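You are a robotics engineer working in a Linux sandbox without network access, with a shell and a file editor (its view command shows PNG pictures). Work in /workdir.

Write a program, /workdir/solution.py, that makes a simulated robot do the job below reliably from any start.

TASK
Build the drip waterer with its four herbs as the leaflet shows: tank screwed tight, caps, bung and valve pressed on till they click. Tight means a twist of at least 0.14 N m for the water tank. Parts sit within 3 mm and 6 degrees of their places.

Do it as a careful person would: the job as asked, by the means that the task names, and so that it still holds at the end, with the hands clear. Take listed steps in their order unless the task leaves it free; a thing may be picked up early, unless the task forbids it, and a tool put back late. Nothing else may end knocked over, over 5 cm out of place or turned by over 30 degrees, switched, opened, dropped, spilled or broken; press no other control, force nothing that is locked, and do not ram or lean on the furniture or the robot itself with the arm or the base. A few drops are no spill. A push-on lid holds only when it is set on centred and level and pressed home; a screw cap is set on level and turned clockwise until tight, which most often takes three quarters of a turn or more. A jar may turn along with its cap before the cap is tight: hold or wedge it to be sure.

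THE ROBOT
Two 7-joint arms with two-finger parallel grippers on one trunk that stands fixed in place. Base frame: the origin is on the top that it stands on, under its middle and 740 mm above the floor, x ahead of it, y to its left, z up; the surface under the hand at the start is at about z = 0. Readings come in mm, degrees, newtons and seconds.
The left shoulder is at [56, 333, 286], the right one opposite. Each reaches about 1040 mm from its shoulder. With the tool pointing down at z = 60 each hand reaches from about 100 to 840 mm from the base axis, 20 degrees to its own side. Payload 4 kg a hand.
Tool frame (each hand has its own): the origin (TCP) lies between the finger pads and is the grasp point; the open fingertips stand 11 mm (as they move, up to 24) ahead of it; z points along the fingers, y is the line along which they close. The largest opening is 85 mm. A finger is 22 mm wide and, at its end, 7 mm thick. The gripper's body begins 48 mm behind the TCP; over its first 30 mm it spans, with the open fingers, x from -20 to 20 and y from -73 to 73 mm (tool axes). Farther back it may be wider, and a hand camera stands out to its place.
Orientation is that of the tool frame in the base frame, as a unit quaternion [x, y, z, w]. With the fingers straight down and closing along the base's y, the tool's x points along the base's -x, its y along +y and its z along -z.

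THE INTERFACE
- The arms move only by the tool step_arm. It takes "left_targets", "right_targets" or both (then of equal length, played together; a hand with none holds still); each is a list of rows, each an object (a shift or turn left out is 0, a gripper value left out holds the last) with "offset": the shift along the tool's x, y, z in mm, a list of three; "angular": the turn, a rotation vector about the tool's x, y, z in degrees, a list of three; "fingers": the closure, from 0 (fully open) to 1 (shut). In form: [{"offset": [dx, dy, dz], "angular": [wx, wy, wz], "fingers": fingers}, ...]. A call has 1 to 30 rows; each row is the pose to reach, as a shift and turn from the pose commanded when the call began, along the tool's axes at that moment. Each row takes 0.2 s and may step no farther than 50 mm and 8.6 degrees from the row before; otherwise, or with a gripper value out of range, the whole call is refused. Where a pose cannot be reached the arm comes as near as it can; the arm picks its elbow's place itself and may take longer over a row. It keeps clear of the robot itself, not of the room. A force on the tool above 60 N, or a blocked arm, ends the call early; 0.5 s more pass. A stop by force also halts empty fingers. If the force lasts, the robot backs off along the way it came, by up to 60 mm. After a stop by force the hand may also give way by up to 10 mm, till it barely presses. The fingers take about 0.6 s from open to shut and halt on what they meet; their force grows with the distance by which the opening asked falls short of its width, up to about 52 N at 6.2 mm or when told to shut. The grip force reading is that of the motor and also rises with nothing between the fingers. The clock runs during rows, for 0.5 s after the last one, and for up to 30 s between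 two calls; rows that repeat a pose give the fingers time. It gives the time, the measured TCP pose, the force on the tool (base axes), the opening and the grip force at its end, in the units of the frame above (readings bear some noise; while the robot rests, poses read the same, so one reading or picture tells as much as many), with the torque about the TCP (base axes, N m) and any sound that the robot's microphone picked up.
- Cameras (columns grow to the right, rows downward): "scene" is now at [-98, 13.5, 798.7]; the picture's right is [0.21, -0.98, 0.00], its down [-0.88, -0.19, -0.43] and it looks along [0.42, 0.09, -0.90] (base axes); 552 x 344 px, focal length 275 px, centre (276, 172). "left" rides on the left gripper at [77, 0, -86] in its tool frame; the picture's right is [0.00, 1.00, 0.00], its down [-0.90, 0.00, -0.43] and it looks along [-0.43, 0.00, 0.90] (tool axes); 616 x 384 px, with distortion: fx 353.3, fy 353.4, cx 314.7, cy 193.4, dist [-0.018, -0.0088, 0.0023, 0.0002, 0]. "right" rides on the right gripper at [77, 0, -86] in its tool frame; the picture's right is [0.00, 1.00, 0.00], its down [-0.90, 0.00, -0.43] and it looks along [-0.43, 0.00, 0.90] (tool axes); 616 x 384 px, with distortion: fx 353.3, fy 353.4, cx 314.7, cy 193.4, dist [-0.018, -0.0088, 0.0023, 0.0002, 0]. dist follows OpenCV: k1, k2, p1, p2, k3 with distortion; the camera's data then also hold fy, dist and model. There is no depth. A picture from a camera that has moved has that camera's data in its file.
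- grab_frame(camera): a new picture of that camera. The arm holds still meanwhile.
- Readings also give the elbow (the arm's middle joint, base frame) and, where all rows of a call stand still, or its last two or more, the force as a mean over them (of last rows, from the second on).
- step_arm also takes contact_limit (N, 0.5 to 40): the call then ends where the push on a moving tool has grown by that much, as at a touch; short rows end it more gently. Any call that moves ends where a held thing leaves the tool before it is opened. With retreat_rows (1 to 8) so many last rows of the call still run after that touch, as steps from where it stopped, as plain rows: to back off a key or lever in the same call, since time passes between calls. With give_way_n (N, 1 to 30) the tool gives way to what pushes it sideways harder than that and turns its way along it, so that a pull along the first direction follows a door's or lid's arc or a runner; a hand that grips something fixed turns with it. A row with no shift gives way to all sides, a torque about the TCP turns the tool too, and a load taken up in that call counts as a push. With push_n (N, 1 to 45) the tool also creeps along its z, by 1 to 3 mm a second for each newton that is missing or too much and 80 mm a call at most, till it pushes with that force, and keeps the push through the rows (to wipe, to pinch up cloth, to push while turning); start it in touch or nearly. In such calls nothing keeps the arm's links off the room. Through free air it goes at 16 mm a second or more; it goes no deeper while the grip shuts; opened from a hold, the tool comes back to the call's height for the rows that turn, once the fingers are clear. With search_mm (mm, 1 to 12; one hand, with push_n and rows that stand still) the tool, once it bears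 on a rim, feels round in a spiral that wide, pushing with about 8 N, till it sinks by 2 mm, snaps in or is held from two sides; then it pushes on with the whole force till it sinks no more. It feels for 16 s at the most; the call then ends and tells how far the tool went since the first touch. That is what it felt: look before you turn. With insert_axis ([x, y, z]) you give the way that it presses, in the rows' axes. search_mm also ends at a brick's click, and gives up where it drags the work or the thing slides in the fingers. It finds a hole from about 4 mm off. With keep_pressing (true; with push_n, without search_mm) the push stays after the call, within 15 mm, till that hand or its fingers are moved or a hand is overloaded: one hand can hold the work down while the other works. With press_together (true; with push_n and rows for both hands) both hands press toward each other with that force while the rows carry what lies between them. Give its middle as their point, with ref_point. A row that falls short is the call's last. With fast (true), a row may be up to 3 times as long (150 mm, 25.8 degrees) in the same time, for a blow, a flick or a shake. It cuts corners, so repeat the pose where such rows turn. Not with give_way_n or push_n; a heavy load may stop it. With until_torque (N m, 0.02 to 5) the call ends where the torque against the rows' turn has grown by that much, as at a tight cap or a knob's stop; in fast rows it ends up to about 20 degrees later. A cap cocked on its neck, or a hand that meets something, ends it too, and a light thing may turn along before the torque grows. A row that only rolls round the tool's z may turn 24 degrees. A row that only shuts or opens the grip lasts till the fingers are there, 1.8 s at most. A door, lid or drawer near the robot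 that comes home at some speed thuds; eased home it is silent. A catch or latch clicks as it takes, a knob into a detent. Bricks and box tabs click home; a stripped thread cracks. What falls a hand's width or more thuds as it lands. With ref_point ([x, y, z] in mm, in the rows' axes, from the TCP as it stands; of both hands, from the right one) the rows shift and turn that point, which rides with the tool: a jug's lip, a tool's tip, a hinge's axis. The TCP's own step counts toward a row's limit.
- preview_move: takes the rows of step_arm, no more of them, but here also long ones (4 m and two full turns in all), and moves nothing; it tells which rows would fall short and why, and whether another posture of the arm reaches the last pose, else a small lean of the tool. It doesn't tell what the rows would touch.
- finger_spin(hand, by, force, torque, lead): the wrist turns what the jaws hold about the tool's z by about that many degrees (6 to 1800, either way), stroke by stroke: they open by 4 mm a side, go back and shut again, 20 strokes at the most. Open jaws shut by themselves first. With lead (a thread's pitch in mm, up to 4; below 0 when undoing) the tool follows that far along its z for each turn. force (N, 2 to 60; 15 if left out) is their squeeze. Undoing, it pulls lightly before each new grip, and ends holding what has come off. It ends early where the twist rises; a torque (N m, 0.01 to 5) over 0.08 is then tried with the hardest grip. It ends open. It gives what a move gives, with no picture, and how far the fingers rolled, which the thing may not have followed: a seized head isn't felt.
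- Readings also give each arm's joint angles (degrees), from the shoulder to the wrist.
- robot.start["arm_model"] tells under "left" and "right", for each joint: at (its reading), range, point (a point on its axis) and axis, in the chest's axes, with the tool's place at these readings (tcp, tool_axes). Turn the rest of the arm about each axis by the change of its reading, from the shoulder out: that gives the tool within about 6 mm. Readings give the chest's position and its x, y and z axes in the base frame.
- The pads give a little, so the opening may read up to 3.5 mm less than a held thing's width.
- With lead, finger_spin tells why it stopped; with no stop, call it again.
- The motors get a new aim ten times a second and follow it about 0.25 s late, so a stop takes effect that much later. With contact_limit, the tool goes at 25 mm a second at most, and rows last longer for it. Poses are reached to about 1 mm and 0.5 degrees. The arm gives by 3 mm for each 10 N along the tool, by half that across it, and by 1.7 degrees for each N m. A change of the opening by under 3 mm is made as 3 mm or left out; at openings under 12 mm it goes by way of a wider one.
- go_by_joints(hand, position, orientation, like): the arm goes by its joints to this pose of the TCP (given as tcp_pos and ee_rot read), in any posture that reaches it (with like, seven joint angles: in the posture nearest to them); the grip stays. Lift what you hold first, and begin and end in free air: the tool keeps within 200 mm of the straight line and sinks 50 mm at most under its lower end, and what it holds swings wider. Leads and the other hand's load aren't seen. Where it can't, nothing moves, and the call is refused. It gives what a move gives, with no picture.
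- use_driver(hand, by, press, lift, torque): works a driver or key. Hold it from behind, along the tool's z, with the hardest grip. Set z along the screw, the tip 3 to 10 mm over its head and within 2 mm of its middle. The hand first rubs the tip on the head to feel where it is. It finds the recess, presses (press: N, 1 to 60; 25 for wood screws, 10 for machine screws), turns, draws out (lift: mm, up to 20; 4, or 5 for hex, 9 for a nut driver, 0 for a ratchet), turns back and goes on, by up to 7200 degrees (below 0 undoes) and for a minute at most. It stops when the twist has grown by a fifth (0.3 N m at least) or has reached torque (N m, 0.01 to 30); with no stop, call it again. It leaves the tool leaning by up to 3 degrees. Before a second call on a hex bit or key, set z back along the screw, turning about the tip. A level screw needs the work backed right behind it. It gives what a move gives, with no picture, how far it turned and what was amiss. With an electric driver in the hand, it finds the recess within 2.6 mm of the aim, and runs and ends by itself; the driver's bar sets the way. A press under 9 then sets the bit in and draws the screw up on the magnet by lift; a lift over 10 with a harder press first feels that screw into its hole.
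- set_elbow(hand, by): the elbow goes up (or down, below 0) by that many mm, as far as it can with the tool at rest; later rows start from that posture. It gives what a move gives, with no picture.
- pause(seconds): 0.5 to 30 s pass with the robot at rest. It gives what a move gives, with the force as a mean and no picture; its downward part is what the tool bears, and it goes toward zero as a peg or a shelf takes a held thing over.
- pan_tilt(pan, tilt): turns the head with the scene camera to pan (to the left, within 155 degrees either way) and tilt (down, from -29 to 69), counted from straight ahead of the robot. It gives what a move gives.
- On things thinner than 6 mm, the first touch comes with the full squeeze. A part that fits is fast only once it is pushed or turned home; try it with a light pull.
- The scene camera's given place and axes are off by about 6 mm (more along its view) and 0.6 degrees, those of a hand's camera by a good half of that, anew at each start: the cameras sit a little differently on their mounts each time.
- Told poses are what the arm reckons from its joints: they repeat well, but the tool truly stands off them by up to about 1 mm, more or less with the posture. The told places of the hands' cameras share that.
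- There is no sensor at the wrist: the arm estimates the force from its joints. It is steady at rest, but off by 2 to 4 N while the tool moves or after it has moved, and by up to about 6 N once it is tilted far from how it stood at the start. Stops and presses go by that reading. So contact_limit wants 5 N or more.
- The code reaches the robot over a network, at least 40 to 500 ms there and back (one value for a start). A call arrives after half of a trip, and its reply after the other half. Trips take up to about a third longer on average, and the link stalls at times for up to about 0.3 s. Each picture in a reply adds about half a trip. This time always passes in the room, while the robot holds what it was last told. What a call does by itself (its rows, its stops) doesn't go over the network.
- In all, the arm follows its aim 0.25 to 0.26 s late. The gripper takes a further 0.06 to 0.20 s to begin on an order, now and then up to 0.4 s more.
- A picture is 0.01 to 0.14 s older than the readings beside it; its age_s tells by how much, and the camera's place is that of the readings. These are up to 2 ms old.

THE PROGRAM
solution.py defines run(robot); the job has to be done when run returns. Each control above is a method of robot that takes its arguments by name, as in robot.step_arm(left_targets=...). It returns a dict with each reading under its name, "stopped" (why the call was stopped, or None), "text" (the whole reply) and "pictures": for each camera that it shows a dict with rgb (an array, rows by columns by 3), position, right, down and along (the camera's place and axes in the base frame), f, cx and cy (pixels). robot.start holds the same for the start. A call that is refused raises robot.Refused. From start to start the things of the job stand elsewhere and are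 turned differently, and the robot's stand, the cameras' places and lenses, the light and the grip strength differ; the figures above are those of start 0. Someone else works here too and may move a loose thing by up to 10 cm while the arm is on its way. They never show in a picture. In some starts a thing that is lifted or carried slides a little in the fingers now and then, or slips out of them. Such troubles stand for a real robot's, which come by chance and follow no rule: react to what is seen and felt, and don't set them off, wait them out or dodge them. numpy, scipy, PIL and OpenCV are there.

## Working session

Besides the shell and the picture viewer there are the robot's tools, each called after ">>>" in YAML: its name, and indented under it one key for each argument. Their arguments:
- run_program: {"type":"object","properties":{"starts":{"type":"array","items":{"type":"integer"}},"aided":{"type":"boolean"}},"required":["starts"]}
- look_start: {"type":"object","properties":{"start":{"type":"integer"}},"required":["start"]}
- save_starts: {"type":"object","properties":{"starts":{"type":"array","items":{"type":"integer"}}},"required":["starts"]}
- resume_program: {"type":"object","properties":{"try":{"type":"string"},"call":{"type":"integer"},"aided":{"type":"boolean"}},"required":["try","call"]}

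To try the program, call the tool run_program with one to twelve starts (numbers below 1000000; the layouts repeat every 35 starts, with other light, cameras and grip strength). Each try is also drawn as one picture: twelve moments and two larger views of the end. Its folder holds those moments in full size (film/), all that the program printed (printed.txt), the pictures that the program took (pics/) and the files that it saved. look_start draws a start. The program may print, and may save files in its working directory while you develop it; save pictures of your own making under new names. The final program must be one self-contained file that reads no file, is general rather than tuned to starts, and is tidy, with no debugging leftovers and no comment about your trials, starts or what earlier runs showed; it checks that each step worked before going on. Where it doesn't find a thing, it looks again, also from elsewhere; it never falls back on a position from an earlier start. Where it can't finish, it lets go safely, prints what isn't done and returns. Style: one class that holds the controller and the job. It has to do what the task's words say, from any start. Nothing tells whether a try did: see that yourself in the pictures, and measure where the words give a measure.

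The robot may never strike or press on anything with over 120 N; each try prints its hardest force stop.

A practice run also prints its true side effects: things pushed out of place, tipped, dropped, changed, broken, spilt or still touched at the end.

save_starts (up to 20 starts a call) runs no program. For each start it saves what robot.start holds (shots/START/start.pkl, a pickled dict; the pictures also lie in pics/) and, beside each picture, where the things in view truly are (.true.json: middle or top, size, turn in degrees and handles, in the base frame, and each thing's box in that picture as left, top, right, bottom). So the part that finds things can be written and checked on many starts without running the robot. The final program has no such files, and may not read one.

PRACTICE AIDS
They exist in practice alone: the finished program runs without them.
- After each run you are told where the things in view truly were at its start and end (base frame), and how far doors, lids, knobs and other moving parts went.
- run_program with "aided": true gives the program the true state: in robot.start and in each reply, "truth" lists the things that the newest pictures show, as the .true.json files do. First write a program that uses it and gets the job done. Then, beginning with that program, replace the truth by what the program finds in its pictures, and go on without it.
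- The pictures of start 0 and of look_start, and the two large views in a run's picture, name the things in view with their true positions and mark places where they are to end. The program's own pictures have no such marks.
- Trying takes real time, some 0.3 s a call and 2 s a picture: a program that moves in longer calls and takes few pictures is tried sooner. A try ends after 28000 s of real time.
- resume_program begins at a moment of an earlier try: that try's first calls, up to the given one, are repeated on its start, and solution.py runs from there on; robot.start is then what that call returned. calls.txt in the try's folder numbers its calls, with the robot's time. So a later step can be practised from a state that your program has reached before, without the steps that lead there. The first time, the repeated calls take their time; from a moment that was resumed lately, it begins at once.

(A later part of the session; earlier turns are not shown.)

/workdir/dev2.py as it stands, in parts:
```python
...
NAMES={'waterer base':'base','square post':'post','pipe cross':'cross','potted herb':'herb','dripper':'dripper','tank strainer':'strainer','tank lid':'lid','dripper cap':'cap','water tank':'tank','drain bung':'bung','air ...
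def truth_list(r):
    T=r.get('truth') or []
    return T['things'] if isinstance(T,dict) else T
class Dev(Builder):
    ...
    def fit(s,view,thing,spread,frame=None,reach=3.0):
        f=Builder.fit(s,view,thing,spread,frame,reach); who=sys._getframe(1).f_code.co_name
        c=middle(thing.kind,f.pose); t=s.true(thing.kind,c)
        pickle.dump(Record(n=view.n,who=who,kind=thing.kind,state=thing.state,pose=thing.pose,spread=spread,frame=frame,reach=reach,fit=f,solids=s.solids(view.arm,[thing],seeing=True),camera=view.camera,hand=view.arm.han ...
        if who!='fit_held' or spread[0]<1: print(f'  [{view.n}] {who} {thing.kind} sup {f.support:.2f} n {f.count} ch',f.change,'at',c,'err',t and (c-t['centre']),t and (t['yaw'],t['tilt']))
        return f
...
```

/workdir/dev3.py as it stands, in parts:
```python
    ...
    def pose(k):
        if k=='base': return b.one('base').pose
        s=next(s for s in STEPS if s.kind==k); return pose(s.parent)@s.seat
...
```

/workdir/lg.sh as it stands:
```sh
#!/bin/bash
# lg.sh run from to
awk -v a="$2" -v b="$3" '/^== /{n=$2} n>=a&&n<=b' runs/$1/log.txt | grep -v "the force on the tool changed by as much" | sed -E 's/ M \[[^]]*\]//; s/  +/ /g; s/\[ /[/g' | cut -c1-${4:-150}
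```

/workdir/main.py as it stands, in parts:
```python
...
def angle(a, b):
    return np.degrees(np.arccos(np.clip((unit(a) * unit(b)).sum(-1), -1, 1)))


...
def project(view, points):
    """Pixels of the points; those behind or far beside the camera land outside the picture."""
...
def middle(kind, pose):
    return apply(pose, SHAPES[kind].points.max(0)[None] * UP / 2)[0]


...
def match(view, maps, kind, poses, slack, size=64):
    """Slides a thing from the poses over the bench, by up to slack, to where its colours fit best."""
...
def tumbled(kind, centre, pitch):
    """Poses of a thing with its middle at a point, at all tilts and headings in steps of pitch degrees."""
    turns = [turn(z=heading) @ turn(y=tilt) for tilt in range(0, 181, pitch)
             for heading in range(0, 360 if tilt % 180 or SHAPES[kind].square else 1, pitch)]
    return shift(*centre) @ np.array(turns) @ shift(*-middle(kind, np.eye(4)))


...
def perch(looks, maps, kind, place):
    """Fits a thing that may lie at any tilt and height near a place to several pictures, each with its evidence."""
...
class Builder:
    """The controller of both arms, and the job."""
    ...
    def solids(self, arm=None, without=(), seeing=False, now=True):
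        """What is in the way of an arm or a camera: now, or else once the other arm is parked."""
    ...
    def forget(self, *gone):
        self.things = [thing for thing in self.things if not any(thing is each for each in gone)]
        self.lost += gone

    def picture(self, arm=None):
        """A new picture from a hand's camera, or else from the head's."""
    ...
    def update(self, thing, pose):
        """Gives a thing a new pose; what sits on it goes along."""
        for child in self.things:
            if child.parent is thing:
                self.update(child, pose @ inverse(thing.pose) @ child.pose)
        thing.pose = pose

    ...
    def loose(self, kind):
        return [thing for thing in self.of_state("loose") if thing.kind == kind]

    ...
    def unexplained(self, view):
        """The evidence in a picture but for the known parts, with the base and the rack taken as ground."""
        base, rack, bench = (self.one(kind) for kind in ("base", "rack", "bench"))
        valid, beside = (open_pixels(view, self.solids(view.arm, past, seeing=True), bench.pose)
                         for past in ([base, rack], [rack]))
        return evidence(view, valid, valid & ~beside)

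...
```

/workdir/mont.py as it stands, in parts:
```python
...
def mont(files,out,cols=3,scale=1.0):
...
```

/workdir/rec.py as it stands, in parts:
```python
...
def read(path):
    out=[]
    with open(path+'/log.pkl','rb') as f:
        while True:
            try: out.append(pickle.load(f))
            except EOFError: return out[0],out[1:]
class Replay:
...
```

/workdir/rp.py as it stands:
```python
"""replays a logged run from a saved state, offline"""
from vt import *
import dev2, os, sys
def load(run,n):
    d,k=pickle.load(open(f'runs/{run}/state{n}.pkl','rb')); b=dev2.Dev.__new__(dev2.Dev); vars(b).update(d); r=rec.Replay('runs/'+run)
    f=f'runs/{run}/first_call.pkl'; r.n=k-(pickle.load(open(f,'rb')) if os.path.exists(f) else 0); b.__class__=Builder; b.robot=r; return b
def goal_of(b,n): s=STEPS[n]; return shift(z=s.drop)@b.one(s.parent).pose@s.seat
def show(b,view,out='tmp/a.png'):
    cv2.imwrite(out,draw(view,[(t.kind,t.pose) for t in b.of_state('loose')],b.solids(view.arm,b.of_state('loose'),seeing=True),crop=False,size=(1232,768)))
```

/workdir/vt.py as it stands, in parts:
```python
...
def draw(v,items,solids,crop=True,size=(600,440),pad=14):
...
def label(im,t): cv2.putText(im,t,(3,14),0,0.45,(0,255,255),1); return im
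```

```bash
cd /workdir; ./lg.sh 039_start86 5 6 150 | grep -v "fit_held\|genexpr" | head -50; echo -----;  ./lg.sh 039_start93 0 0 150 | grep -v "fit_held\|genexpr" | head -40
```

```text
== 5 post call 356 t 800.3 cpu 199
 pick right post [410.2 -251.2 79. ] seated
 [362] confirm post sup 0.84 n 108 ch [1.8 -2.2 0. 0. 0. 0. ] at [412. -253.4 79. ] err [-0. 1.6 0. ] (-90.0, 0)
 picked True o 20.0 tilt 0
 [369] heard: thud
Trying again, as the post slipped out of the fingers.
 DROP post tool [215. 62.6 315.5] call 370 dt 9.2 base [215.5 63.7]
== 5 post call 372 t 831.3 cpu 199
 search post [214.7 54.5 0. ] call 372
 FOUND post [265.4 -95.3 10. ] 90 true ([268.0, -94.0, 10.0], 90) 375
 pick left post [265.4 -95.3 10. ] seated
 picked True o 20.0 tilt 30
 [400] held post slide [0.2 -0.2 0.1 0. 0.1 -0.1] err [-0.5 0.4 -1.5] 180
 [400] locate base sup 0.00 n 0 ch [0. 0. 0. 0. 0. 0.] at [215.5 63.7 22. ] err [-0.5 -0.3 0. ] (-90.0, 0)
 [412] find_again base sup 0.72 n 106 ch [0.7 1.8 0. 0. 0. 0.5] at [216.3 65.5 22. ] err [0.3 1.5 0. ] (-90.0, 0)
 [415] find_again base sup 0.78 n 120 ch [-1.3 -2. 0. 0. 0. 0.1] at [215. 63.5 22. ] err [-1. -0.5 0. ] (-90.0, 0)
Trying again, as the post finds no seat.
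== 5 post call 415 t 924.7 cpu 210
 [420] held post slide [0. -0.1 0. -0.1 -0. 0.1] err [-0.3 -0.9 -1.5] 180
 [420] locate base sup 0.00 n 0 ch [0. 0. 0. 0. 0. 0.] at [215. 63.5 22. ] err [-1. -0.5 0. ] (-90.0, 0)
 left -1.4 | t 938.0 left [215.6, 44.1, 154.1] F [-0.4, 0.7, 1.3] o 20.0
 [425] sits post sup 0.98 n 41 ch [0.7 0.3 0.7 0. -0.2 0.1] at [215.7 63.8 91.7] err [0.7 -0.2 0.7] (91.0, 180)
== 6 cross call 425 t 941.4 cpu 210
 search dripper [316.4 -170. 0. ] call 425
 examine dripper [414.7 -255.6 22.2] 429
 examine dripper [86. -421.5 22.2] 451
 FOUND dripper [79.1 -417.1 6.2] 86 true ([79.0, -417.0, 6.0], 85) 454
 pick left cross [318.6 285.2 21. ] seated
 picked True o 38.0 tilt 0
Trying again, as the cross slipped out of the fingers.
 DROP cross tool [215.1 63.3 282.1] call 470 dt 8.8 base [215. 63.5]
== 6 cross call 472 t 1042.5 cpu 229
 search cross [214.1 65.4 0. ] call 472
 FOUND cross [236.5 294.1 21. ] 0 true ([237.0, 295.0, 21.0], 180) 475
 pick left cross [236.5 294.1 21. ] seated
 picked True o 38.0 tilt 15
 [487] held cross slide [0. 0. -0. 0. 0. 0.] err [-1.9 -0.4 -0.9] 175
 [487] locate base sup 0.68 n 154 ch [0.4 0.1 -0.1 0. 0. -0. ] at [215.4 63.6 21.9] err [-0.6 -0.4 -0.1] (-90.0, 0)
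 left 17.9 | t 1079.3 left [211.8, 63.7, 213.6] F [-0.8, 1.7, 1.8] o 38.0
 pushed, left 17.9 | t 1081.3 left [212.6, 62.7, 213.6] F [-0.5, 2.9, 11.7] o 38.0
 [492] held cross slide [0. 0. -0. 0. 0. 0.] err [-1.6 -0.5 0. ] 174
 [492] locate base sup 0.65 n 150 ch [0.2 -0. 0.4 0. 0. 0. ] at [215.6 63.6 22.4] err [-0.4 -0.4 0.4] (-90.0, 0)
 left 17.9 | t 1090.1 left [211.8, 63.6, 213.6] F [0.8, -0.2, 1.6] o 38.0
 [495] the left tool went since the first touch: [-0.2, -2.6, 0.1]
 pushed, left 18.1 | t 1107.5 left [211.6, 60.5, 213.8] F [-0.4, 1.0, 6.8] o 38.0
 [497] held cross slide [0. 0. -0. 0. 0. 0.] err [-1.6 -0.3 -0.3] 175
 [497] locate base sup 0.67 n 151 ch [-0.1 -0.1 0.2 0. 0. -0. ] at [215.5 63.4 22.2] err [-0.5 -0.6 0.2] (-90.0, 0)
 left 18.0 | t 1115.8 left [214.7, 62.4, 213.7] F [-0.6, 0.0, 2.1] o 38.0
 [500] the left tool went since the first touch: [-0.1, -2.0, 0.0]
 pushed, left 17.9 | t 1133.2 left [214.9, 59.9, 213.6] F [0.1, 1.0, 7.7] o 38.0
-----
 [22] find_rack rack sup 0.81 n 32 ch [-0.2 0.2 0. 0. 0. 0.1] at [434.4 -205.9 15.5] err None None
 [29] measure_base base sup 1.00 n 669 ch [0.9 -2.3 0. 0. 0. -2.9] at [323.6 57.5 22. ] err [0.6 -1.5 0. ] (-93.0, 0)
things [] 23 bench [254.4 -271.9]
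== 0 bung call 53 t 70.8 cpu 12
 pick right bung [488.6 -349.5 12.5] seated
 picked True o 24.1 tilt 0
Trying again, as the bung slipped out of the fingers.
 DROP bung tool [245.9 60.2 85.9] call 69 dt 10.2 base [323.6 57.5]
== 0 bung call 71 t 105.1 cpu 15
 search bung [246.6 60.1 0. ] call 71
 examine bung [337.3 -1.8 28.5] 90
 perched [331.2 3. 37.8] 178 support 0.87 | t 152.2 right [333.2, -78.4, 149.5] F [-0.7, -0.1, 1.9] o 85.3
 FOUND bung [331.2 3. 37.8] 178 perched true ([331.0, 4.0, 29.0], 0) 96
 pick left bung [331.2 3. 37.8] ('to', array([412.5, 235. , 11.7]), array([-0., -1., 0.]))
 [112] confirm bung sup 0.81 n 96 ch [-0. 0.7 0. -0.8 -1.2 -0.1] at [330.9 4.2 37.3] err [-0.1 0.2 8.3] (-3.0, 0)
 picked True o 24.1 tilt 46
 [117] heard: thud
 [117] stopped (left hand): the held thing left the tool; the commanded pose is now the measured one
Trying again, as the bung slipped out of the fingers.
 DROP bung tool [286.3 -25.8 163.5] call 117 dt 3.1 base [323.6 57.5]
== 0 bung call 119 t 216.0 cpu 57
 search bung [300.5 -18.7 0. ] call 119
 examine bung [302.2 -15.3 28.5] 122
 perched [298.9 -15.5 38.7] 176 support 0.82 | t 234.5 left [333.5, 64.2, 210.7] F [-0.5, -0.4, -1.9] o 85.3
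 FOUND bung [298.9 -15.5 38.7] 176 perched true None 127
 pick right bung [298.9 -15.5 38.7] ('to', array([275. , -402.5, 11.7]), array([-1., 0., 0.]))
 [143] confirm bung sup 0.83 n 96 ch [-0. -0.2 -0.4 0.8 0.5 -0.1] at [299. -16.6 36.4] err [0. 0.4 7.4] (-5.0, 0)
 picked True o 24.5 tilt 54
 [155] held bung SLID [-1.5 -0.3 3.5 0. -3.3 0. ] err [3.6 0.2 -3.7] 100
 pick right bung [257.4 -402.9 11.7] seated
 picked True o 24.1 tilt 45
 [177] held bung slide [0.4 -0.2 -0. 0.1 -0.3 -0.1] err None None
 [177] locate base sup 0.93 n 447 ch [0.2 0.1 -0.2 0. 0. -0.1] at [323.8 57.6 21.8] err [0.8 -1.4 -0.2] (-93.0, 0)
 left 7.2 | t 359.0 right [256.9, 49.8, 63.1] F [1.3, 0.3, 1.8] o 24.1
 pushed, left 6.8 | t 360.7 right [257.1, 49.7, 62.6] F [1.4, -2.1, 11.2] o 24.1
 pressed 20 | t 364.2 right [257.0, 49.6, 60.7] F [1.4, -4.3, 20.1] o 24.1
 pressed 27 | t 366.0 right [257.1, 49.7, 59.9] F [0.5, -6.0, 27.3] o 24.1
 pressed 34 | t 367.7 right [255.0, 51.8, 58.0] F [-0.5, -3.2, 32.5] o 24.1
 [185] heard: snap
 pressed 40 | t 369.5 right [255.6, 51.6, 52.6] F [-2.0, -3.2, 33.8] o 24.1
```

```bash
cd /workdir; cat > t87.py <<'E'
"""collects the examine episodes of runs into tmp/perch/*.pkl"""
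from rp import *
import re,glob
os.makedirs('tmp/perch',exist_ok=True)
for path in sum([glob.glob('runs/'+a) for a in sys.argv[1:]],[]):
    run=path[5:]; lines=open(path+'/log.txt').read().split('\n'); eps=[]; picked=[]
    for l in lines:
        if m:=re.match(r'== (\d+)',l):
            if not eps or int(m[1])!=n: picked=[]
            n=int(m[1])
        if m:=re.match(r'  pick \w+ (\w+) \[([^\]]*)\]',l): picked=picked+[(m[1],np.array(m[2].split(),float))]
        if m:=re.match(r'  examine (\w+) \[([^\]]*)\] (\d+)',l): eps.append((n,m[1],np.array(m[2].split(),float),int(m[3]),picked))
    if not eps: continue
    r=rec.Replay(path); n0=pickle.load(open(path+'/first_call.pkl','rb')) if os.path.exists(path+'/first_call.pkl') else 0
    for n,kind,place,call,picked in eps:
        d,k=pickle.load(open(f'{path}/state{n}.pkl','rb')); b=Builder.__new__(Builder); vars(b).update(d); b.robot=r; b.lost=[]
        for kd,c in picked: b.forget(*[t for t in b.loose(kd) if np.linalg.norm(middle(kd,t.pose)-c)<25])
        L=[];M=[];T=None
        for j,(name,a,rep) in enumerate(r.L):
            if isinstance(rep,str): continue
            if name!='grab_frame': b.readings.update(rep)
            elif a['camera']!='scene' and j+1+n0>call and len(L)<3:
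                r.n=j; v=b.picture(b.arms[a['camera']])
                if np.linalg.norm(project(v,place[None])[0]-[315,145])>40 and len(L): break
                L.append((v,b.solids(v.arm,[b.one('base'),b.one('rack')],seeing=True))); m=b.unexplained(v); M.append({k:np.float16(m[k]) for k in {p.colour for p in SHAPES[kind].pieces}|{'valid','clutter'}}); v.arm=None
                T=next((t for t in dev2.truth_list(rep) if dev2.NAMES.get(t['name'])==kind and np.linalg.norm(t['centre']-place)<70),T)
        print(run,call,kind,place,len(L),T and (T['centre'],T['tilt']))
        pickle.dump((kind,place,L,M,T),open(f'tmp/perch/{run}_{call}.pkl','wb'))
E
cat > t88.py <<'E'
from rp import *
import glob,time
ims=[]
for f in sorted(glob.glob('tmp/perch/'+(sys.argv[1] if len(sys.argv)>1 else '')+'*.pkl')):
    kind,place,L,M,T=pickle.load(open(f,'rb')); M=[{k:np.float32(v) for k,v in m.items()} for m in M]
    q=[round(float(match(v,m,kind,tumbled(kind,place,30),SHAPES[kind].size+15).quality),2) for (v,_),m in zip(L,M)]
    if len(L)<2: print(f[10:-4],kind,q,T and T['centre']); continue
    t0=time.time(); fit=perch(L[:2],M[:2],kind,place); c=middle(kind,fit.pose); tilt=angle(fit.pose[:3,2],UP); e=T and np.linalg.norm(c-T['centre'])
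    print(f[10:-4],kind,q,'sup %.2f'%fit.support,'ang %.0f'%angle(*[v.camera[:3,3]-c for v,_ in L[:2]]),T and (c-T['centre']).round(),round(tilt),T and T['tilt'],'%.1fs'%(time.time()-t0))
    if not T or e>3.5 or abs(tilt-T['tilt'])>8: ims+=[label(draw(v,[(kind,fit.pose)],s,size=(240,200),pad=20),f[19:-4]) for v,s in L[:2]]
if ims: mont(ims[:30],'tmp/a.png',6)
E
OMP_NUM_THREADS=1 python3 t87.py '039*' >/dev/null; OMP_NUM_THREADS=1 python3 t88.py
```

```text
039_start65_238 herb [0.76, 0.66, 0.71] sup 0.90 ang 38 [-0. -0. -0.] 10 0 1.7s
039_start65_291 herb [0.52, 0.54] sup 0.92 ang 38 [ 1.  1. -3.] 42 41 1.5s
039_start65_333 herb [0.57, 0.84] sup 0.86 ang 36 [-0. -1. -8.] 122 110 1.4s
039_start65_497 post [-0.11, -0.13] sup 0.00 ang 143 None 180 None 0.8s
039_start65_508 post [0.84, 0.25, 0.36] sup 0.78 ang 40 [ 1. -4. 14.] 92 90 1.2s
039_start65_81 bung [0.73, 0.68, 0.77] sup 0.79 ang 41 [1. 1. 8.] 175 4 1.1s
039_start86_180 herb [0.81, 0.53] sup 0.89 ang 38 [ 0.  1. -1.] 10 0 1.7s
039_start86_218 herb [0.82, 0.58, 0.64] sup 0.93 ang 38 [-0.  1.  1.] 1 0 1.5s
039_start86_291 herb [0.59, 0.47] sup 0.92 ang 34 [ 1. -0.  1.] 93 90 1.4s
039_start86_429 dripper [0.14, 0.54, 0.29] sup 0.51 ang 37 None 44 None 0.9s
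039_start86_451 dripper [0.72] [79.0, -417.0, 6.0]
039_start86_98 bung [0.96, 0.78] sup 0.86 ang 42 [ 1.  0. 11.] 176 3 1.2s
039_start93_122 bung [0.9, 0.78] sup 0.99 ang 38 [-1.  1. -1.] 3 0 1.0s
039_start93_210 herb [0.53, 0.43] sup 0.42 ang 37 [11. -1. 19.] 79 81 1.4s
039_start93_332 herb [0.63, 0.37, 0.47] sup 0.96 ang 35 [-0. -1.  1.] 82 81 1.3s
039_start93_402 herb [0.88, 0.51, 0.5] sup 0.90 ang 38 [-1. -1.  0.] 3 0 1.5s
039_start93_608 post [0.55, 0.35] sup 0.69 ang 42 [-0.  2. 13.] 97 90 1.1s
039_start93_669 post [0.3, 0.21, 0.09] sup 0.94 ang 40 [-0. -1.  1.] 103 77 1.0s
039_start93_697 post [0.29, 0.18, -0.01] sup 0.39 ang 28 [ -7.  19. -98.] 162 77 1.0s
039_start93_795 post [0.41, 0.23, 0.21] sup 0.79 ang 40 [2. 2. 5.] 78 77 1.1s
039_start93_90 bung [0.91, 0.75, 0.51] sup 0.87 ang 41 [ 0. -1.  9.] 178 0 1.0s
```

View /workdir/tmp/a.png

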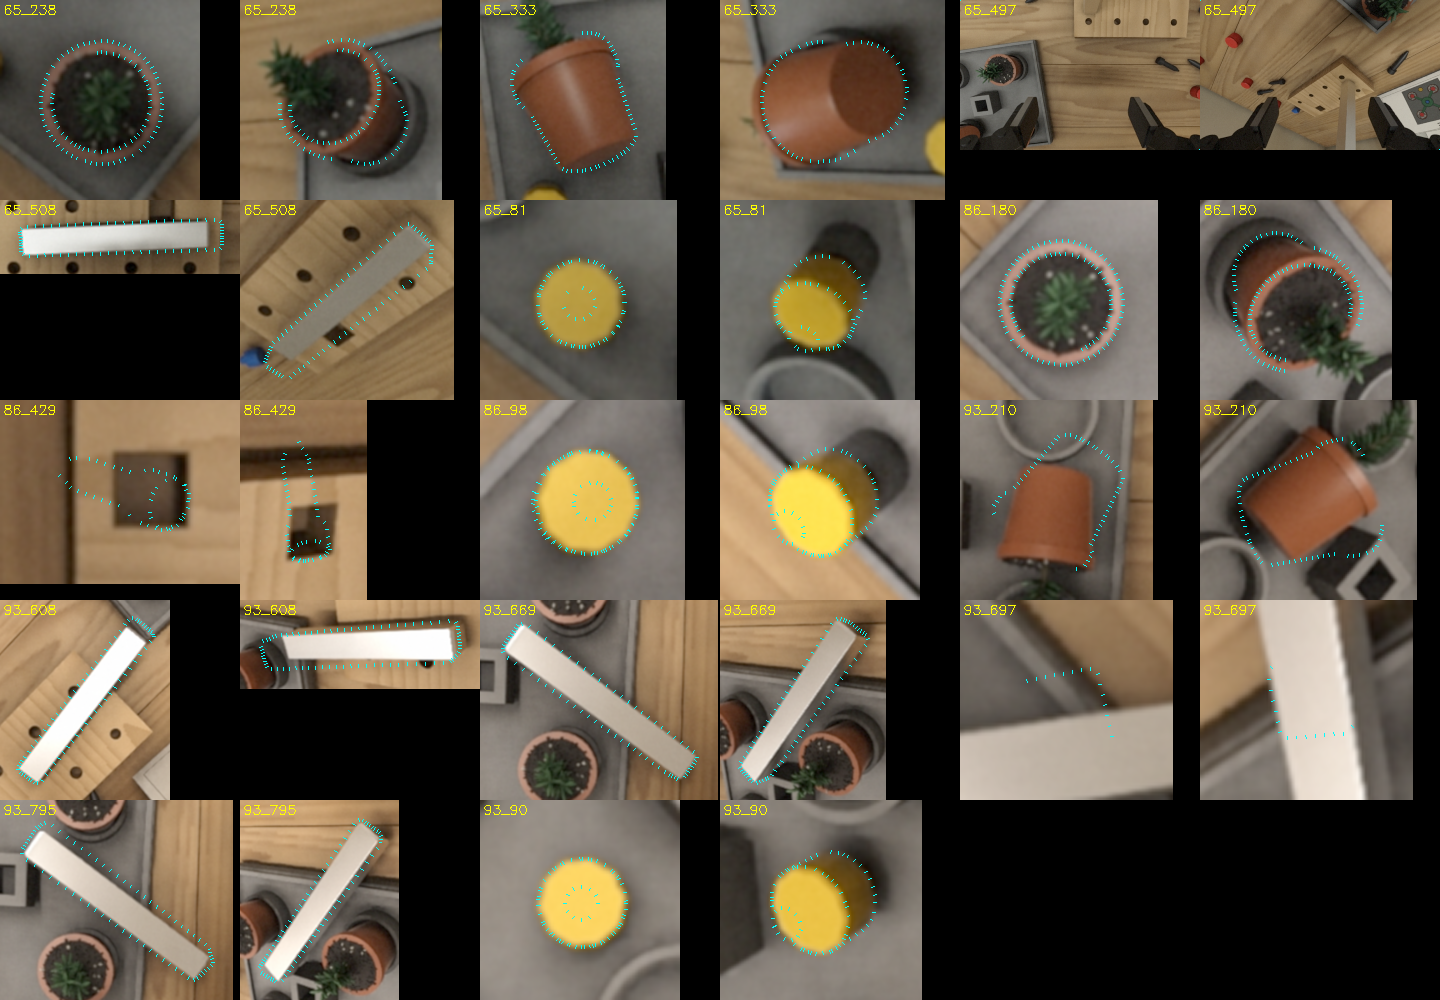

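```bash
cd /workdir && wc -l src/*.py && cat src/a_geom.py src/b_kit.py
```

```text
   194 src/a_geom.py
   160 src/b_kit.py
   374 src/c_see.py
   321 src/d_arm.py
   118 src/e_look.py
   233 src/f_find.py
   154 src/g_handle.py
   363 src/h_job.py
  1917 total
"""Builds the drip waterer in the order of its leaflet.

The head camera finds the bench; the hand cameras find every part by its colour and
measure it by fitting its outline.  Each part is then picked, measured again in the
fingers, set into its seat and checked.  Units: mm, degrees, newtons; poses are 4 x 4.
"""
import itertools
from types import SimpleNamespace as Record

import cv2
import numpy as np
from scipy.sparse.csgraph import dijkstra
from scipy.spatial.distance import cdist
from scipy.spatial.transform import Rotation

HANDS = ("right", "left")
UP = np.array([0.0, 0.0, 1.0])


# ---------------------------------------------------------------------------- geometry

def shift(x=0.0, y=0.0, z=0.0):
    pose = np.eye(4)
    pose[:3, 3] = x, y, z
    return pose


def twist(step):
    """The pose of a shift followed by a rotation vector."""
    pose = shift(*step[:3])
    pose[:3, :3] = cv2.Rodrigues(np.radians(step[3:6]))[0]
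    return pose


def turn(x=0.0, y=0.0, z=0.0):
    return twist([0.0, 0.0, 0.0, x, y, z])


def untwist(pose):
    return np.r_[pose[:3, 3], Rotation.from_matrix(pose[:3, :3]).as_rotvec(degrees=True)]


def inverse(pose):
    return np.linalg.inv(pose)


def apply(pose, points):
    return points @ np.swapaxes(pose[..., :3, :3], -1, -2) + pose[..., None, :3, 3]


def unit(vectors):
    return vectors / (np.linalg.norm(vectors, axis=-1, keepdims=True) + 1e-9)


def angle(a, b):
    return np.degrees(np.arccos(np.clip((unit(a) * unit(b)).sum(-1), -1, 1)))


def pointing(yaw, tilt):
    """A tool that points down; a positive tilt brings its camera to the low side."""
    return turn(z=yaw) @ turn(y=180.0 - tilt)


def grid(*axes):
    return np.stack(np.meshgrid(*axes, indexing="ij"), -1).reshape(-1, len(axes))


def join(records):
    """One record of arrays from several; None if there are none."""
    records = [vars(record) for record in records if record]
    return Record(**{key: np.concatenate([r[key] for r in records]) for key in records[0]}) if records else None


def circle(radius, z, sides):
    """A polygon whose sides touch the circle; with four sides, a square."""
    angles = (np.arange(sides) + 0.5) * 2 * np.pi / sides
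    corner = radius / np.cos(np.pi / sides)
    return np.c_[corner * np.cos(angles), corner * np.sin(angles), np.full(sides, z)]


def box(low, high, colour=None, at=np.eye(4)):
    low, high = np.array(low, float), np.array(high, float)
    return Record(colour=colour, points=apply(at, grid(*zip(low, high))), rounding=0.0,
                  frame=at @ shift(*(low + high) / 2), half=np.abs(high - low) / 2)


def lathe(profile, colour=None, at=np.eye(4), sides=32):
    """A convex turned piece from its (height, radius) profile."""
    heights, radii = np.array(profile, float).T
    points = np.vstack([circle(radius, z, sides) for z, radius in profile])
    return Record(colour=colour, points=apply(at, points), rounding=radii.max(),
                  frame=at @ shift(z=(heights[0] + heights[-1]) / 2),
                  half=np.array([radii.max(), radii.max(), np.ptp(heights) / 2]))


def moved(piece, pose):
    return Record(**{**vars(piece), "points": apply(pose, piece.points), "frame": pose @ piece.frame})


def rim(radius, z, colour, at=np.eye(4), sides=24, hole=False):
    """An edge on a level face, which shows more of the colour than the hole or ground beside it."""
    points = apply(at, circle(radius, z, sides))[::-1 if hole else 1]
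    return Record(colour=colour, start=points, end=np.roll(points, -1, 0), normal=at[:3, 2])


def gather(placed):
    """Packs (pose, piece) pairs into arrays for distance and sight tests."""
    return Record(into=inverse(np.array([pose @ piece.frame for pose, piece in placed])),
                  half=np.array([piece.half for _, piece in placed]),
                  rounding=np.array([piece.rounding for _, piece in placed]))


def gaps(centres, radii, solids):
    """For each set of balls (first axis) and each solid, the room between them."""
    into = solids.into[:, :3].astype(np.float32)
    flat = centres.reshape(-1, 3).astype(np.float32)
    core = (solids.half - solids.rounding[:, None] * [1, 1, 0]).astype(np.float32)
    x, y, z = (np.maximum(np.abs(flat @ into[:, k, :3].T + into[:, k, 3]) - core[:, k], 0) for k in range(3))
    side = np.maximum(np.sqrt(x * x + y * y) - solids.rounding.astype(np.float32), 0)
    apart = np.sqrt(side * side + z * z).reshape(len(centres), len(radii), len(into))
    return (apart - radii[:, None].astype(np.float32)).min(1)


def hidden(eye, points, solids, pad=0.0):
    """Which points lie behind or inside a solid, seen from the eye."""
    start = apply(solids.into, eye[None])
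    way = apply(solids.into, points) - start + 1e-9
    half = solids.half[:, None] + pad
    a, b = (-half - start) / way, (half - start) / way
    enter, leave = np.minimum(a, b).max(2), np.maximum(a, b).min(2)
    crossed = (enter < leave) & (enter < 1) & (enter > 0)
    along = -(start[..., :2] * way[..., :2]).sum(2) / (way[..., :2] ** 2).sum(2)
    nearest = start[..., :2] + np.clip(along, enter, np.minimum(leave, 1))[..., None] * way[..., :2]
    radius = np.where(solids.rounding > 0, solids.rounding + pad, np.inf)[:, None]
    return (crossed & (np.linalg.norm(nearest, axis=2) < radius)).any(0)


def balls(pieces, largest=60.0):
    """Balls that fill the pieces, as centres and radii."""
    centres, radii = [], []
    for piece in pieces:
        radius = min(piece.half.min(), largest)
        axes = [np.linspace(-room, room, int(np.ceil(room / radius - 0.1)) + 1) for room in piece.half - radius]
        inner = grid(*axes)
        if piece.rounding:
            out = np.linalg.norm(inner[:, :2], axis=1, keepdims=True) + 1e-9
            inner[:, :2] *= np.minimum(1, (piece.rounding - radius) / out)
        centres.append(apply(piece.frame, inner))
        radii.append(np.full(len(inner), radius + 0.25 * max(radius - 4, 0) * (not piece.rounding)))
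    return np.vstack(centres), np.concatenate(radii)


def zyz(rotations):
    """Both sets of Euler angles of the rotations."""
    first = np.stack([np.arctan2(rotations[:, 1, 2], rotations[:, 0, 2]),
                      np.arccos(np.clip(rotations[:, 2, 2], -1, 1)),
                      np.arctan2(rotations[:, 2, 1], -rotations[:, 2, 0])], 1)
    return first, first * [1, -1, 1] + [np.pi, 0, np.pi]


# ------------------------------------------------------------------------ the gripper

CAMERA = shift(77, 0, -86) @ turn(y=-25.5) @ turn(z=90)
PAD_HALF = 11.0
HOVER = 95.0
PATIENCE = 4
SEEN = 0.55
PARKED = np.array([0.0, -15, 0, 50, 0, 60, 0])


def fingertip(opening):
    """How far the fingertips stand ahead of the TCP."""
    return -32.85 + np.sqrt(57.15 ** 2 - (opening / 2 - 5.3) ** 2)


def fingers(opening):
    tip, inner = fingertip(opening), opening / 2
    return [box([-wide, side * (inner + near), tip - back], [wide, side * (inner + far), tip - front])
            for side in (1, -1)
            for wide, near, far, back, front in ((PAD_HALF, 0, 7, 38, 0), (8, 7, 14, 40, 6), (14, 2, 33, 54, 36))
            ] + [box([-19, side * (inner - 5), -60], [19, side * min(inner + 42, 73), tip - 48]) for side in (1, -1)]


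def pad(side):
    """The pad of a fully open finger, with its rounded end."""
    piece = box([-11, side * 42.5, -27], [11, side * 49.3, 11], "black")
    piece.points = np.array([[x * mirror, side * y, z] for x, z in ((10.7, -27), (10.7, 7.5), (9.3, 9.9), (0, 10.7))
                             for mirror in (1, -1) for y in (42.5, 49.3)])
    return piece


HAND_BODY = [box([-20, -73, -100], [20, 73, -50]), lathe([(-170, 42), (-80, 42)]),
             lathe([(-330, 50), (-150, 50)]), box([30, -17, -118], [100, 17, -80]),
             box([-58, -17, -121], [-26, 17, -81]), box([30, -47, -169], [74, 47, -137])]


# ---------------------------------------------------------------------------- the kit

CORNERS = [shift(58 * x, 58 * y) for x, y in ((1, 1), (1, -1), (-1, -1), (-1, 1))]
DRAIN = shift(x=-78)
UNDERSIDE, LEANING = turn(x=180), turn(y=22)
RACK_HOLES = [shift(-23.5, y) for y in (-72, -23.5, 25, 73.5)] + [shift(26.5, y) for y in (25, 73.5)]
POST_IN_RACK = shift(26.5, -47, 4)


def shape(pieces, rims=(), count=0, rests=(0,), falls=(), lays=(0,), square=False, grasps=(), squeeze=9.0, reach=0.0):
    """A kind of thing.

    rests: the tilts at which it can lie; falls: further ones, once it has been dropped; lays: those at which it may
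    be put down; grasps: the bands (lowest and highest place, width) by which it can be held, the first for fitting
    it; reach: the lowest height on it that the fingers may cover in its seat.
    """
    points = np.vstack([piece.points for piece in pieces])
    return Record(pieces=pieces, rims=list(rims), count=count, rests=rests, falls=falls, lays=lays, square=square,
                  grasps=grasps, squeeze=squeeze, reach=reach, points=points,
                  size=np.linalg.norm(np.ptp(points, axis=0)) / 2)


SHAPES = {
    "base": shape(
        [box([-103, -103, 0], [103, 103, 16], "plate"), box([-18, -18, 16], [18, 18, 44], "plate"),
         lathe([(16, 11), (28.5, 11)], "plate", DRAIN)]
        + [lathe([(16, 26.5), (30.5, 26.5)], "plate", at) for at in CORNERS]
        + [box([97, -104, 10], [104, 104, 20.5], "plate", turn(z=a)) for a in (0, 90, 180, 270)],
        [rim(10.2, 44, "light", sides=4, hole=True), rim(17.85, 44, "light", sides=4),
         rim(5.9, 28.5, "light", DRAIN, 12, hole=True), rim(11.05, 28.5, "light", DRAIN, 12),
         rim(98.2, 20.5, "light", sides=4, hole=True)]
        + [rim(23.2, 30.5, "light", at, hole=True) for at in CORNERS]
        + [rim(26.5, 30.5, "light", at) for at in CORNERS], square=True),
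    "cross": shape(
        [box([-18.8, -18.8, 0], [18.8, 18.8, 29.7], "green"), lathe([(30, 5.2), (42, 5.2)], "green")]
        + [lathe([(24, 6.3), (72, 6.3)], "green", turn(z=a) @ shift(z=19) @ turn(y=90)) for a in (45, 135, 225, 315)]
        + [lathe([(7.3, 11.5), (30.8, 11.5)], "green", at) for at in CORNERS]
        + [lathe([(30.8, 9), (35.7, 9)], "green", at) for at in CORNERS],
        [rim(5.7, 35.7, "light", at, 12, hole=True) for at in CORNERS],
        count=1, square=True, grasps=[(20, 30, 38.4)], reach=22),
    "tank": shape(
        [lathe([(0, 29.5), (17.5, 29.5)], "green"), lathe([(17.5, 29), (100, 29.5)], "clear")],
        [rim(29.5, 100, "clear"), rim(26.3, 100, "clear", hole=True)],
        count=1, rests=(90, 0), lays=(0, 90), grasps=[(45, 100, 59), (18, 50, 59)], squeeze=6, reach=40),
    "lid": shape(
        [lathe([(6, 29.5), (16, 29.5), (18, 11)], "green"), lathe([(0, 22.5), (6, 22.5)], "green"),
         lathe([(16, 10.7), (30, 10.7)], "green")],
        [rim(4.8, 30, "light", sides=12, hole=True)],
        count=1, falls=(180, 143), lays=(0, 60), grasps=[(18, 30, 21.4), (6, 16, 59)], squeeze=7, reach=19),
    "herb": shape(
        [lathe([(46, 21), (47, 21)], "soil"), lathe([(38.5, 25), (46, 25)], "clay"),
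         lathe([(0, 18), (38.5, 22.5)], "clay"), lathe([(47, 14), (70, 14), (83, 5)], "soil")],
        [rim(21.5, 46, "clay", hole=True)],
        count=4, rests=(0, 81), grasps=[(38.5, 46, 50)], squeeze=4, reach=18),
    "strainer": shape(
        [lathe([(16, 29.5), (31, 29.5)], "white"), lathe([(0, 25), (2, 26.5), (16, 26.5)], "white")],
        [rim(23.5, 31, "light", hole=True)],
        count=1, falls=(180, 90), lays=(0, 90), grasps=[(16, 31, 59)], squeeze=5, reach=19),
    "cap": shape(
        [lathe([(0, 12.3), (18.6, 12.3), (20, 11.5)], "red")],
        [rim(11.5, 20, "any"), rim(12.3, 0, "any", UNDERSIDE), rim(9.5, 0, "light", UNDERSIDE, hole=True)],
        count=4, rests=(0, 90, 180), lays=(0, 90), grasps=[(0, 20, 25)]),
    "bung": shape(
        [lathe([(10.3, 11.65), (23.8, 11.65), (25, 11)], "yellow"), lathe([(0, 3.6), (2, 4.8), (10.3, 4.8)], "yellow")],
        [rim(11, 25, "any"), rim(11.65, -10.3, "any", UNDERSIDE), rim(3.9, 0, "any", UNDERSIDE, 12)],
        count=1, rests=(0, 54, 90, 180), lays=(90,), grasps=[(10, 25, 24.2)], reach=11.5),
    "valve": shape(
        [lathe([(10.3, 8.7), (24, 8.7), (25, 7.8)], "blue"), lathe([(0, 3), (2.4, 4), (10.3, 4)], "blue")],
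        [rim(7.8, 25, "any"), rim(8.7, -10.3, "any", UNDERSIDE), rim(3.3, 0, "any", UNDERSIDE, 12)],
        count=1, rests=(90, 0, 180), lays=(90,), grasps=[(10, 25, 18), (19, 37, 18)], reach=8),
    "dripper": shape(
        [lathe([(42.2, 7.3), (52, 7.3)], "black"), lathe([(0.2, 1.4), (10.8, 4.8), (42.2, 4.8)], "black")],
        [rim(6.8, 52, "any")],
        count=4, rests=(86,), lays=(86,), grasps=[(42, 52, 14.6), (14, 32, 9.6), (2, 18, 9.6)], squeeze=6, reach=28),
    "post": shape(
        [lathe([(0, 8.4), (2, 10), (148, 10), (150, 8.4)], "metal", sides=4)], [rim(8.4, 150, "any", sides=4)],
        count=1, rests=(90,), lays=(90,), square=True, grasps=[(115, 150, 20), (55, 95, 20)], reach=90),
    "rack": shape(
        [lathe([(30, 5.5), (31, 5.5)], "hole", at, 12) for at in RACK_HOLES] + [box([-49, -97, 0], [49, 97, 30])],
        [rim(5.5, 30, "light", at, 12, hole=True) for at in RACK_HOLES]),
    "leaflet": shape(
        [box([-2, -213, 0], [14, 213, 318], at=LEANING), box([60, -213, 0], [150, 213, 150]),
         box([-14, -213, 0], [2, 213, 305], at=shift(x=192) @ turn(y=-14))]),
    "bench": shape(
        [box([-800, -20, -100], [20, 2500, -2]), box([10, -100, -100], [200, 2500, 1500]),
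         box([-1500, -200, -100], [200, -10, 1500]), box([-560, 1025, 0], [-285, 2500, 85]),
         box([-560, 1095, 0], [-285, 2500, 170]), box([-285, 1105, 0], [0, 2500, 320]),
         box([-600, -20, 1150], [20, 2500, 1500])]),
    "open hand": shape(
        [pad(side) for side in (1, -1)]
        + [box([-wide, side * near, -60], [wide, side * far, front]) for side in (1, -1)
           for wide, near, far, front in ((8, 49, 58, 4), (19, 37, 73, -24))]),
    "low things": shape([box([-830, 0, 0], [0, 2500, 170])]),
    "tall things": shape([box([-270, 330, 0], [0, 2500, 320])]),
}
RACK_ON_BENCH, LEAFLET_ON_BENCH = shift(-298, 329), shift(-222, 612)
BAY = np.array([[-790, 10], [-10, 1090]])
MAST = [lathe([(0, 54), (100, 54)]), box([-125, -36, 95], [68, 36, 135]),
        lathe([(0, 26), (660, 26)], at=shift(-20, 0, 100) @ turn(y=-7))]
HEAD_ROOM = [box([-170, -60, 130], [40, 60, 620]), box([-260, -130, 620], [30, 130, 1100])]


TIGHT, PITCH = 0.28, 2.0


def step(kind, parent, seat, depth, entry, fixing=None, drop=0.0):
    """A step of the leaflet.  seat: the part's place on its parent; depth: how far it goes in; entry: the way
    that is left when it is surely in; drop: how far it slides by itself, as the fingers can't follow."""
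    return Record(kind=kind, parent=parent, seat=seat, depth=depth, entry=entry, fixing=fixing, drop=drop)


STEPS = ([step("bung", "base", DRAIN @ shift(z=18.5), 10, 7.5, "press")]
         + [step("herb", "base", at @ shift(z=16), 14.5, 10) for at in CORNERS]
         + [step("post", "base", shift(z=16), 28, 23), step("cross", "post", shift(z=132), 18, 13)]
         + [step("dripper", "cross", at @ shift(z=-6.3), 42, 26, drop=12) for at in CORNERS]
         + [step("cap", "cross", at @ shift(z=30.8), 15, 5, "press") for at in CORNERS]
         + [step("tank", "cross", shift(z=30), 12, 10, "screw"), step("strainer", "tank", shift(z=82.5), 17.5, 11),
            step("lid", "strainer", shift(z=24), 7, 3.5), step("valve", "lid", shift(z=20.5), 10, 7.5, "press")])


def hold(kind, grasp, lean, floors):
    """The tool's pose on a part at which the pads cover most of a grasp's band, and that share.

    floors: (normal, level) pairs, in the part's frame, that the fingers have to stay above.
    """
    form, (low, high, width) = SHAPES[kind], grasp
    tip = fingertip(width)
    places = grid(np.arange(-24.0, 25), np.arange(low - 25, high + 25))
    tools = np.tile(pointing(0, lean), (len(places), 1, 1))
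    tools[:, [0, 2], 3] = places
    into = inverse(tools)
    band = apply(into, grid([0], [0], np.linspace(low, high, 15)))
    share = ((np.abs(band[..., 0]) < PAD_HALF - 0.5) & (np.abs(band[..., 2] - tip + 18) < 17.5)).mean(1)
    share *= apply(into, form.points[::4])[..., 2].min(1) > -42
    tips = apply(tools, grid([-PAD_HALF, PAD_HALF], [-width / 2 - 4, width / 2 + 4], [tip]))
    for normal, level in floors:
        share *= (tips @ normal).min(1) >= level
    best = np.argmax(share - 0.004 * np.linalg.norm(band.mean(1) - [0, 0, tip - 14], axis=1))
    return tools[best], share[best]


def spun(kind, pose, lean, roll=0):
    """The poses, the same but for a turn about the part's axis, from which it can be held with this lean
    and with the jaws' line this far off level."""
    poses = pose @ np.array([turn(z=spin) for spin in range(0, 360, 90 if SHAPES[kind].square else 15)])
    tools = poses @ pointing(0, lean)
    return poses[(np.abs(np.abs(tools[:, 2, 1]) - np.sin(np.radians(roll))) < 0.12) & (tools[:, 2, 2] < 0.1)]


def withdrawn(tools, way, slant=True):
    """The tool poses, drawn back halfway between straight up and along the fingers, or else straight up."""
    tools = tools.copy()
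    tools[..., :3, 3] += way * unit(UP - slant * tools[..., :3, 2])
    return tools


def above_bench(pose):
    return pose[2, :3], 2.0 - pose[2, 3]
```

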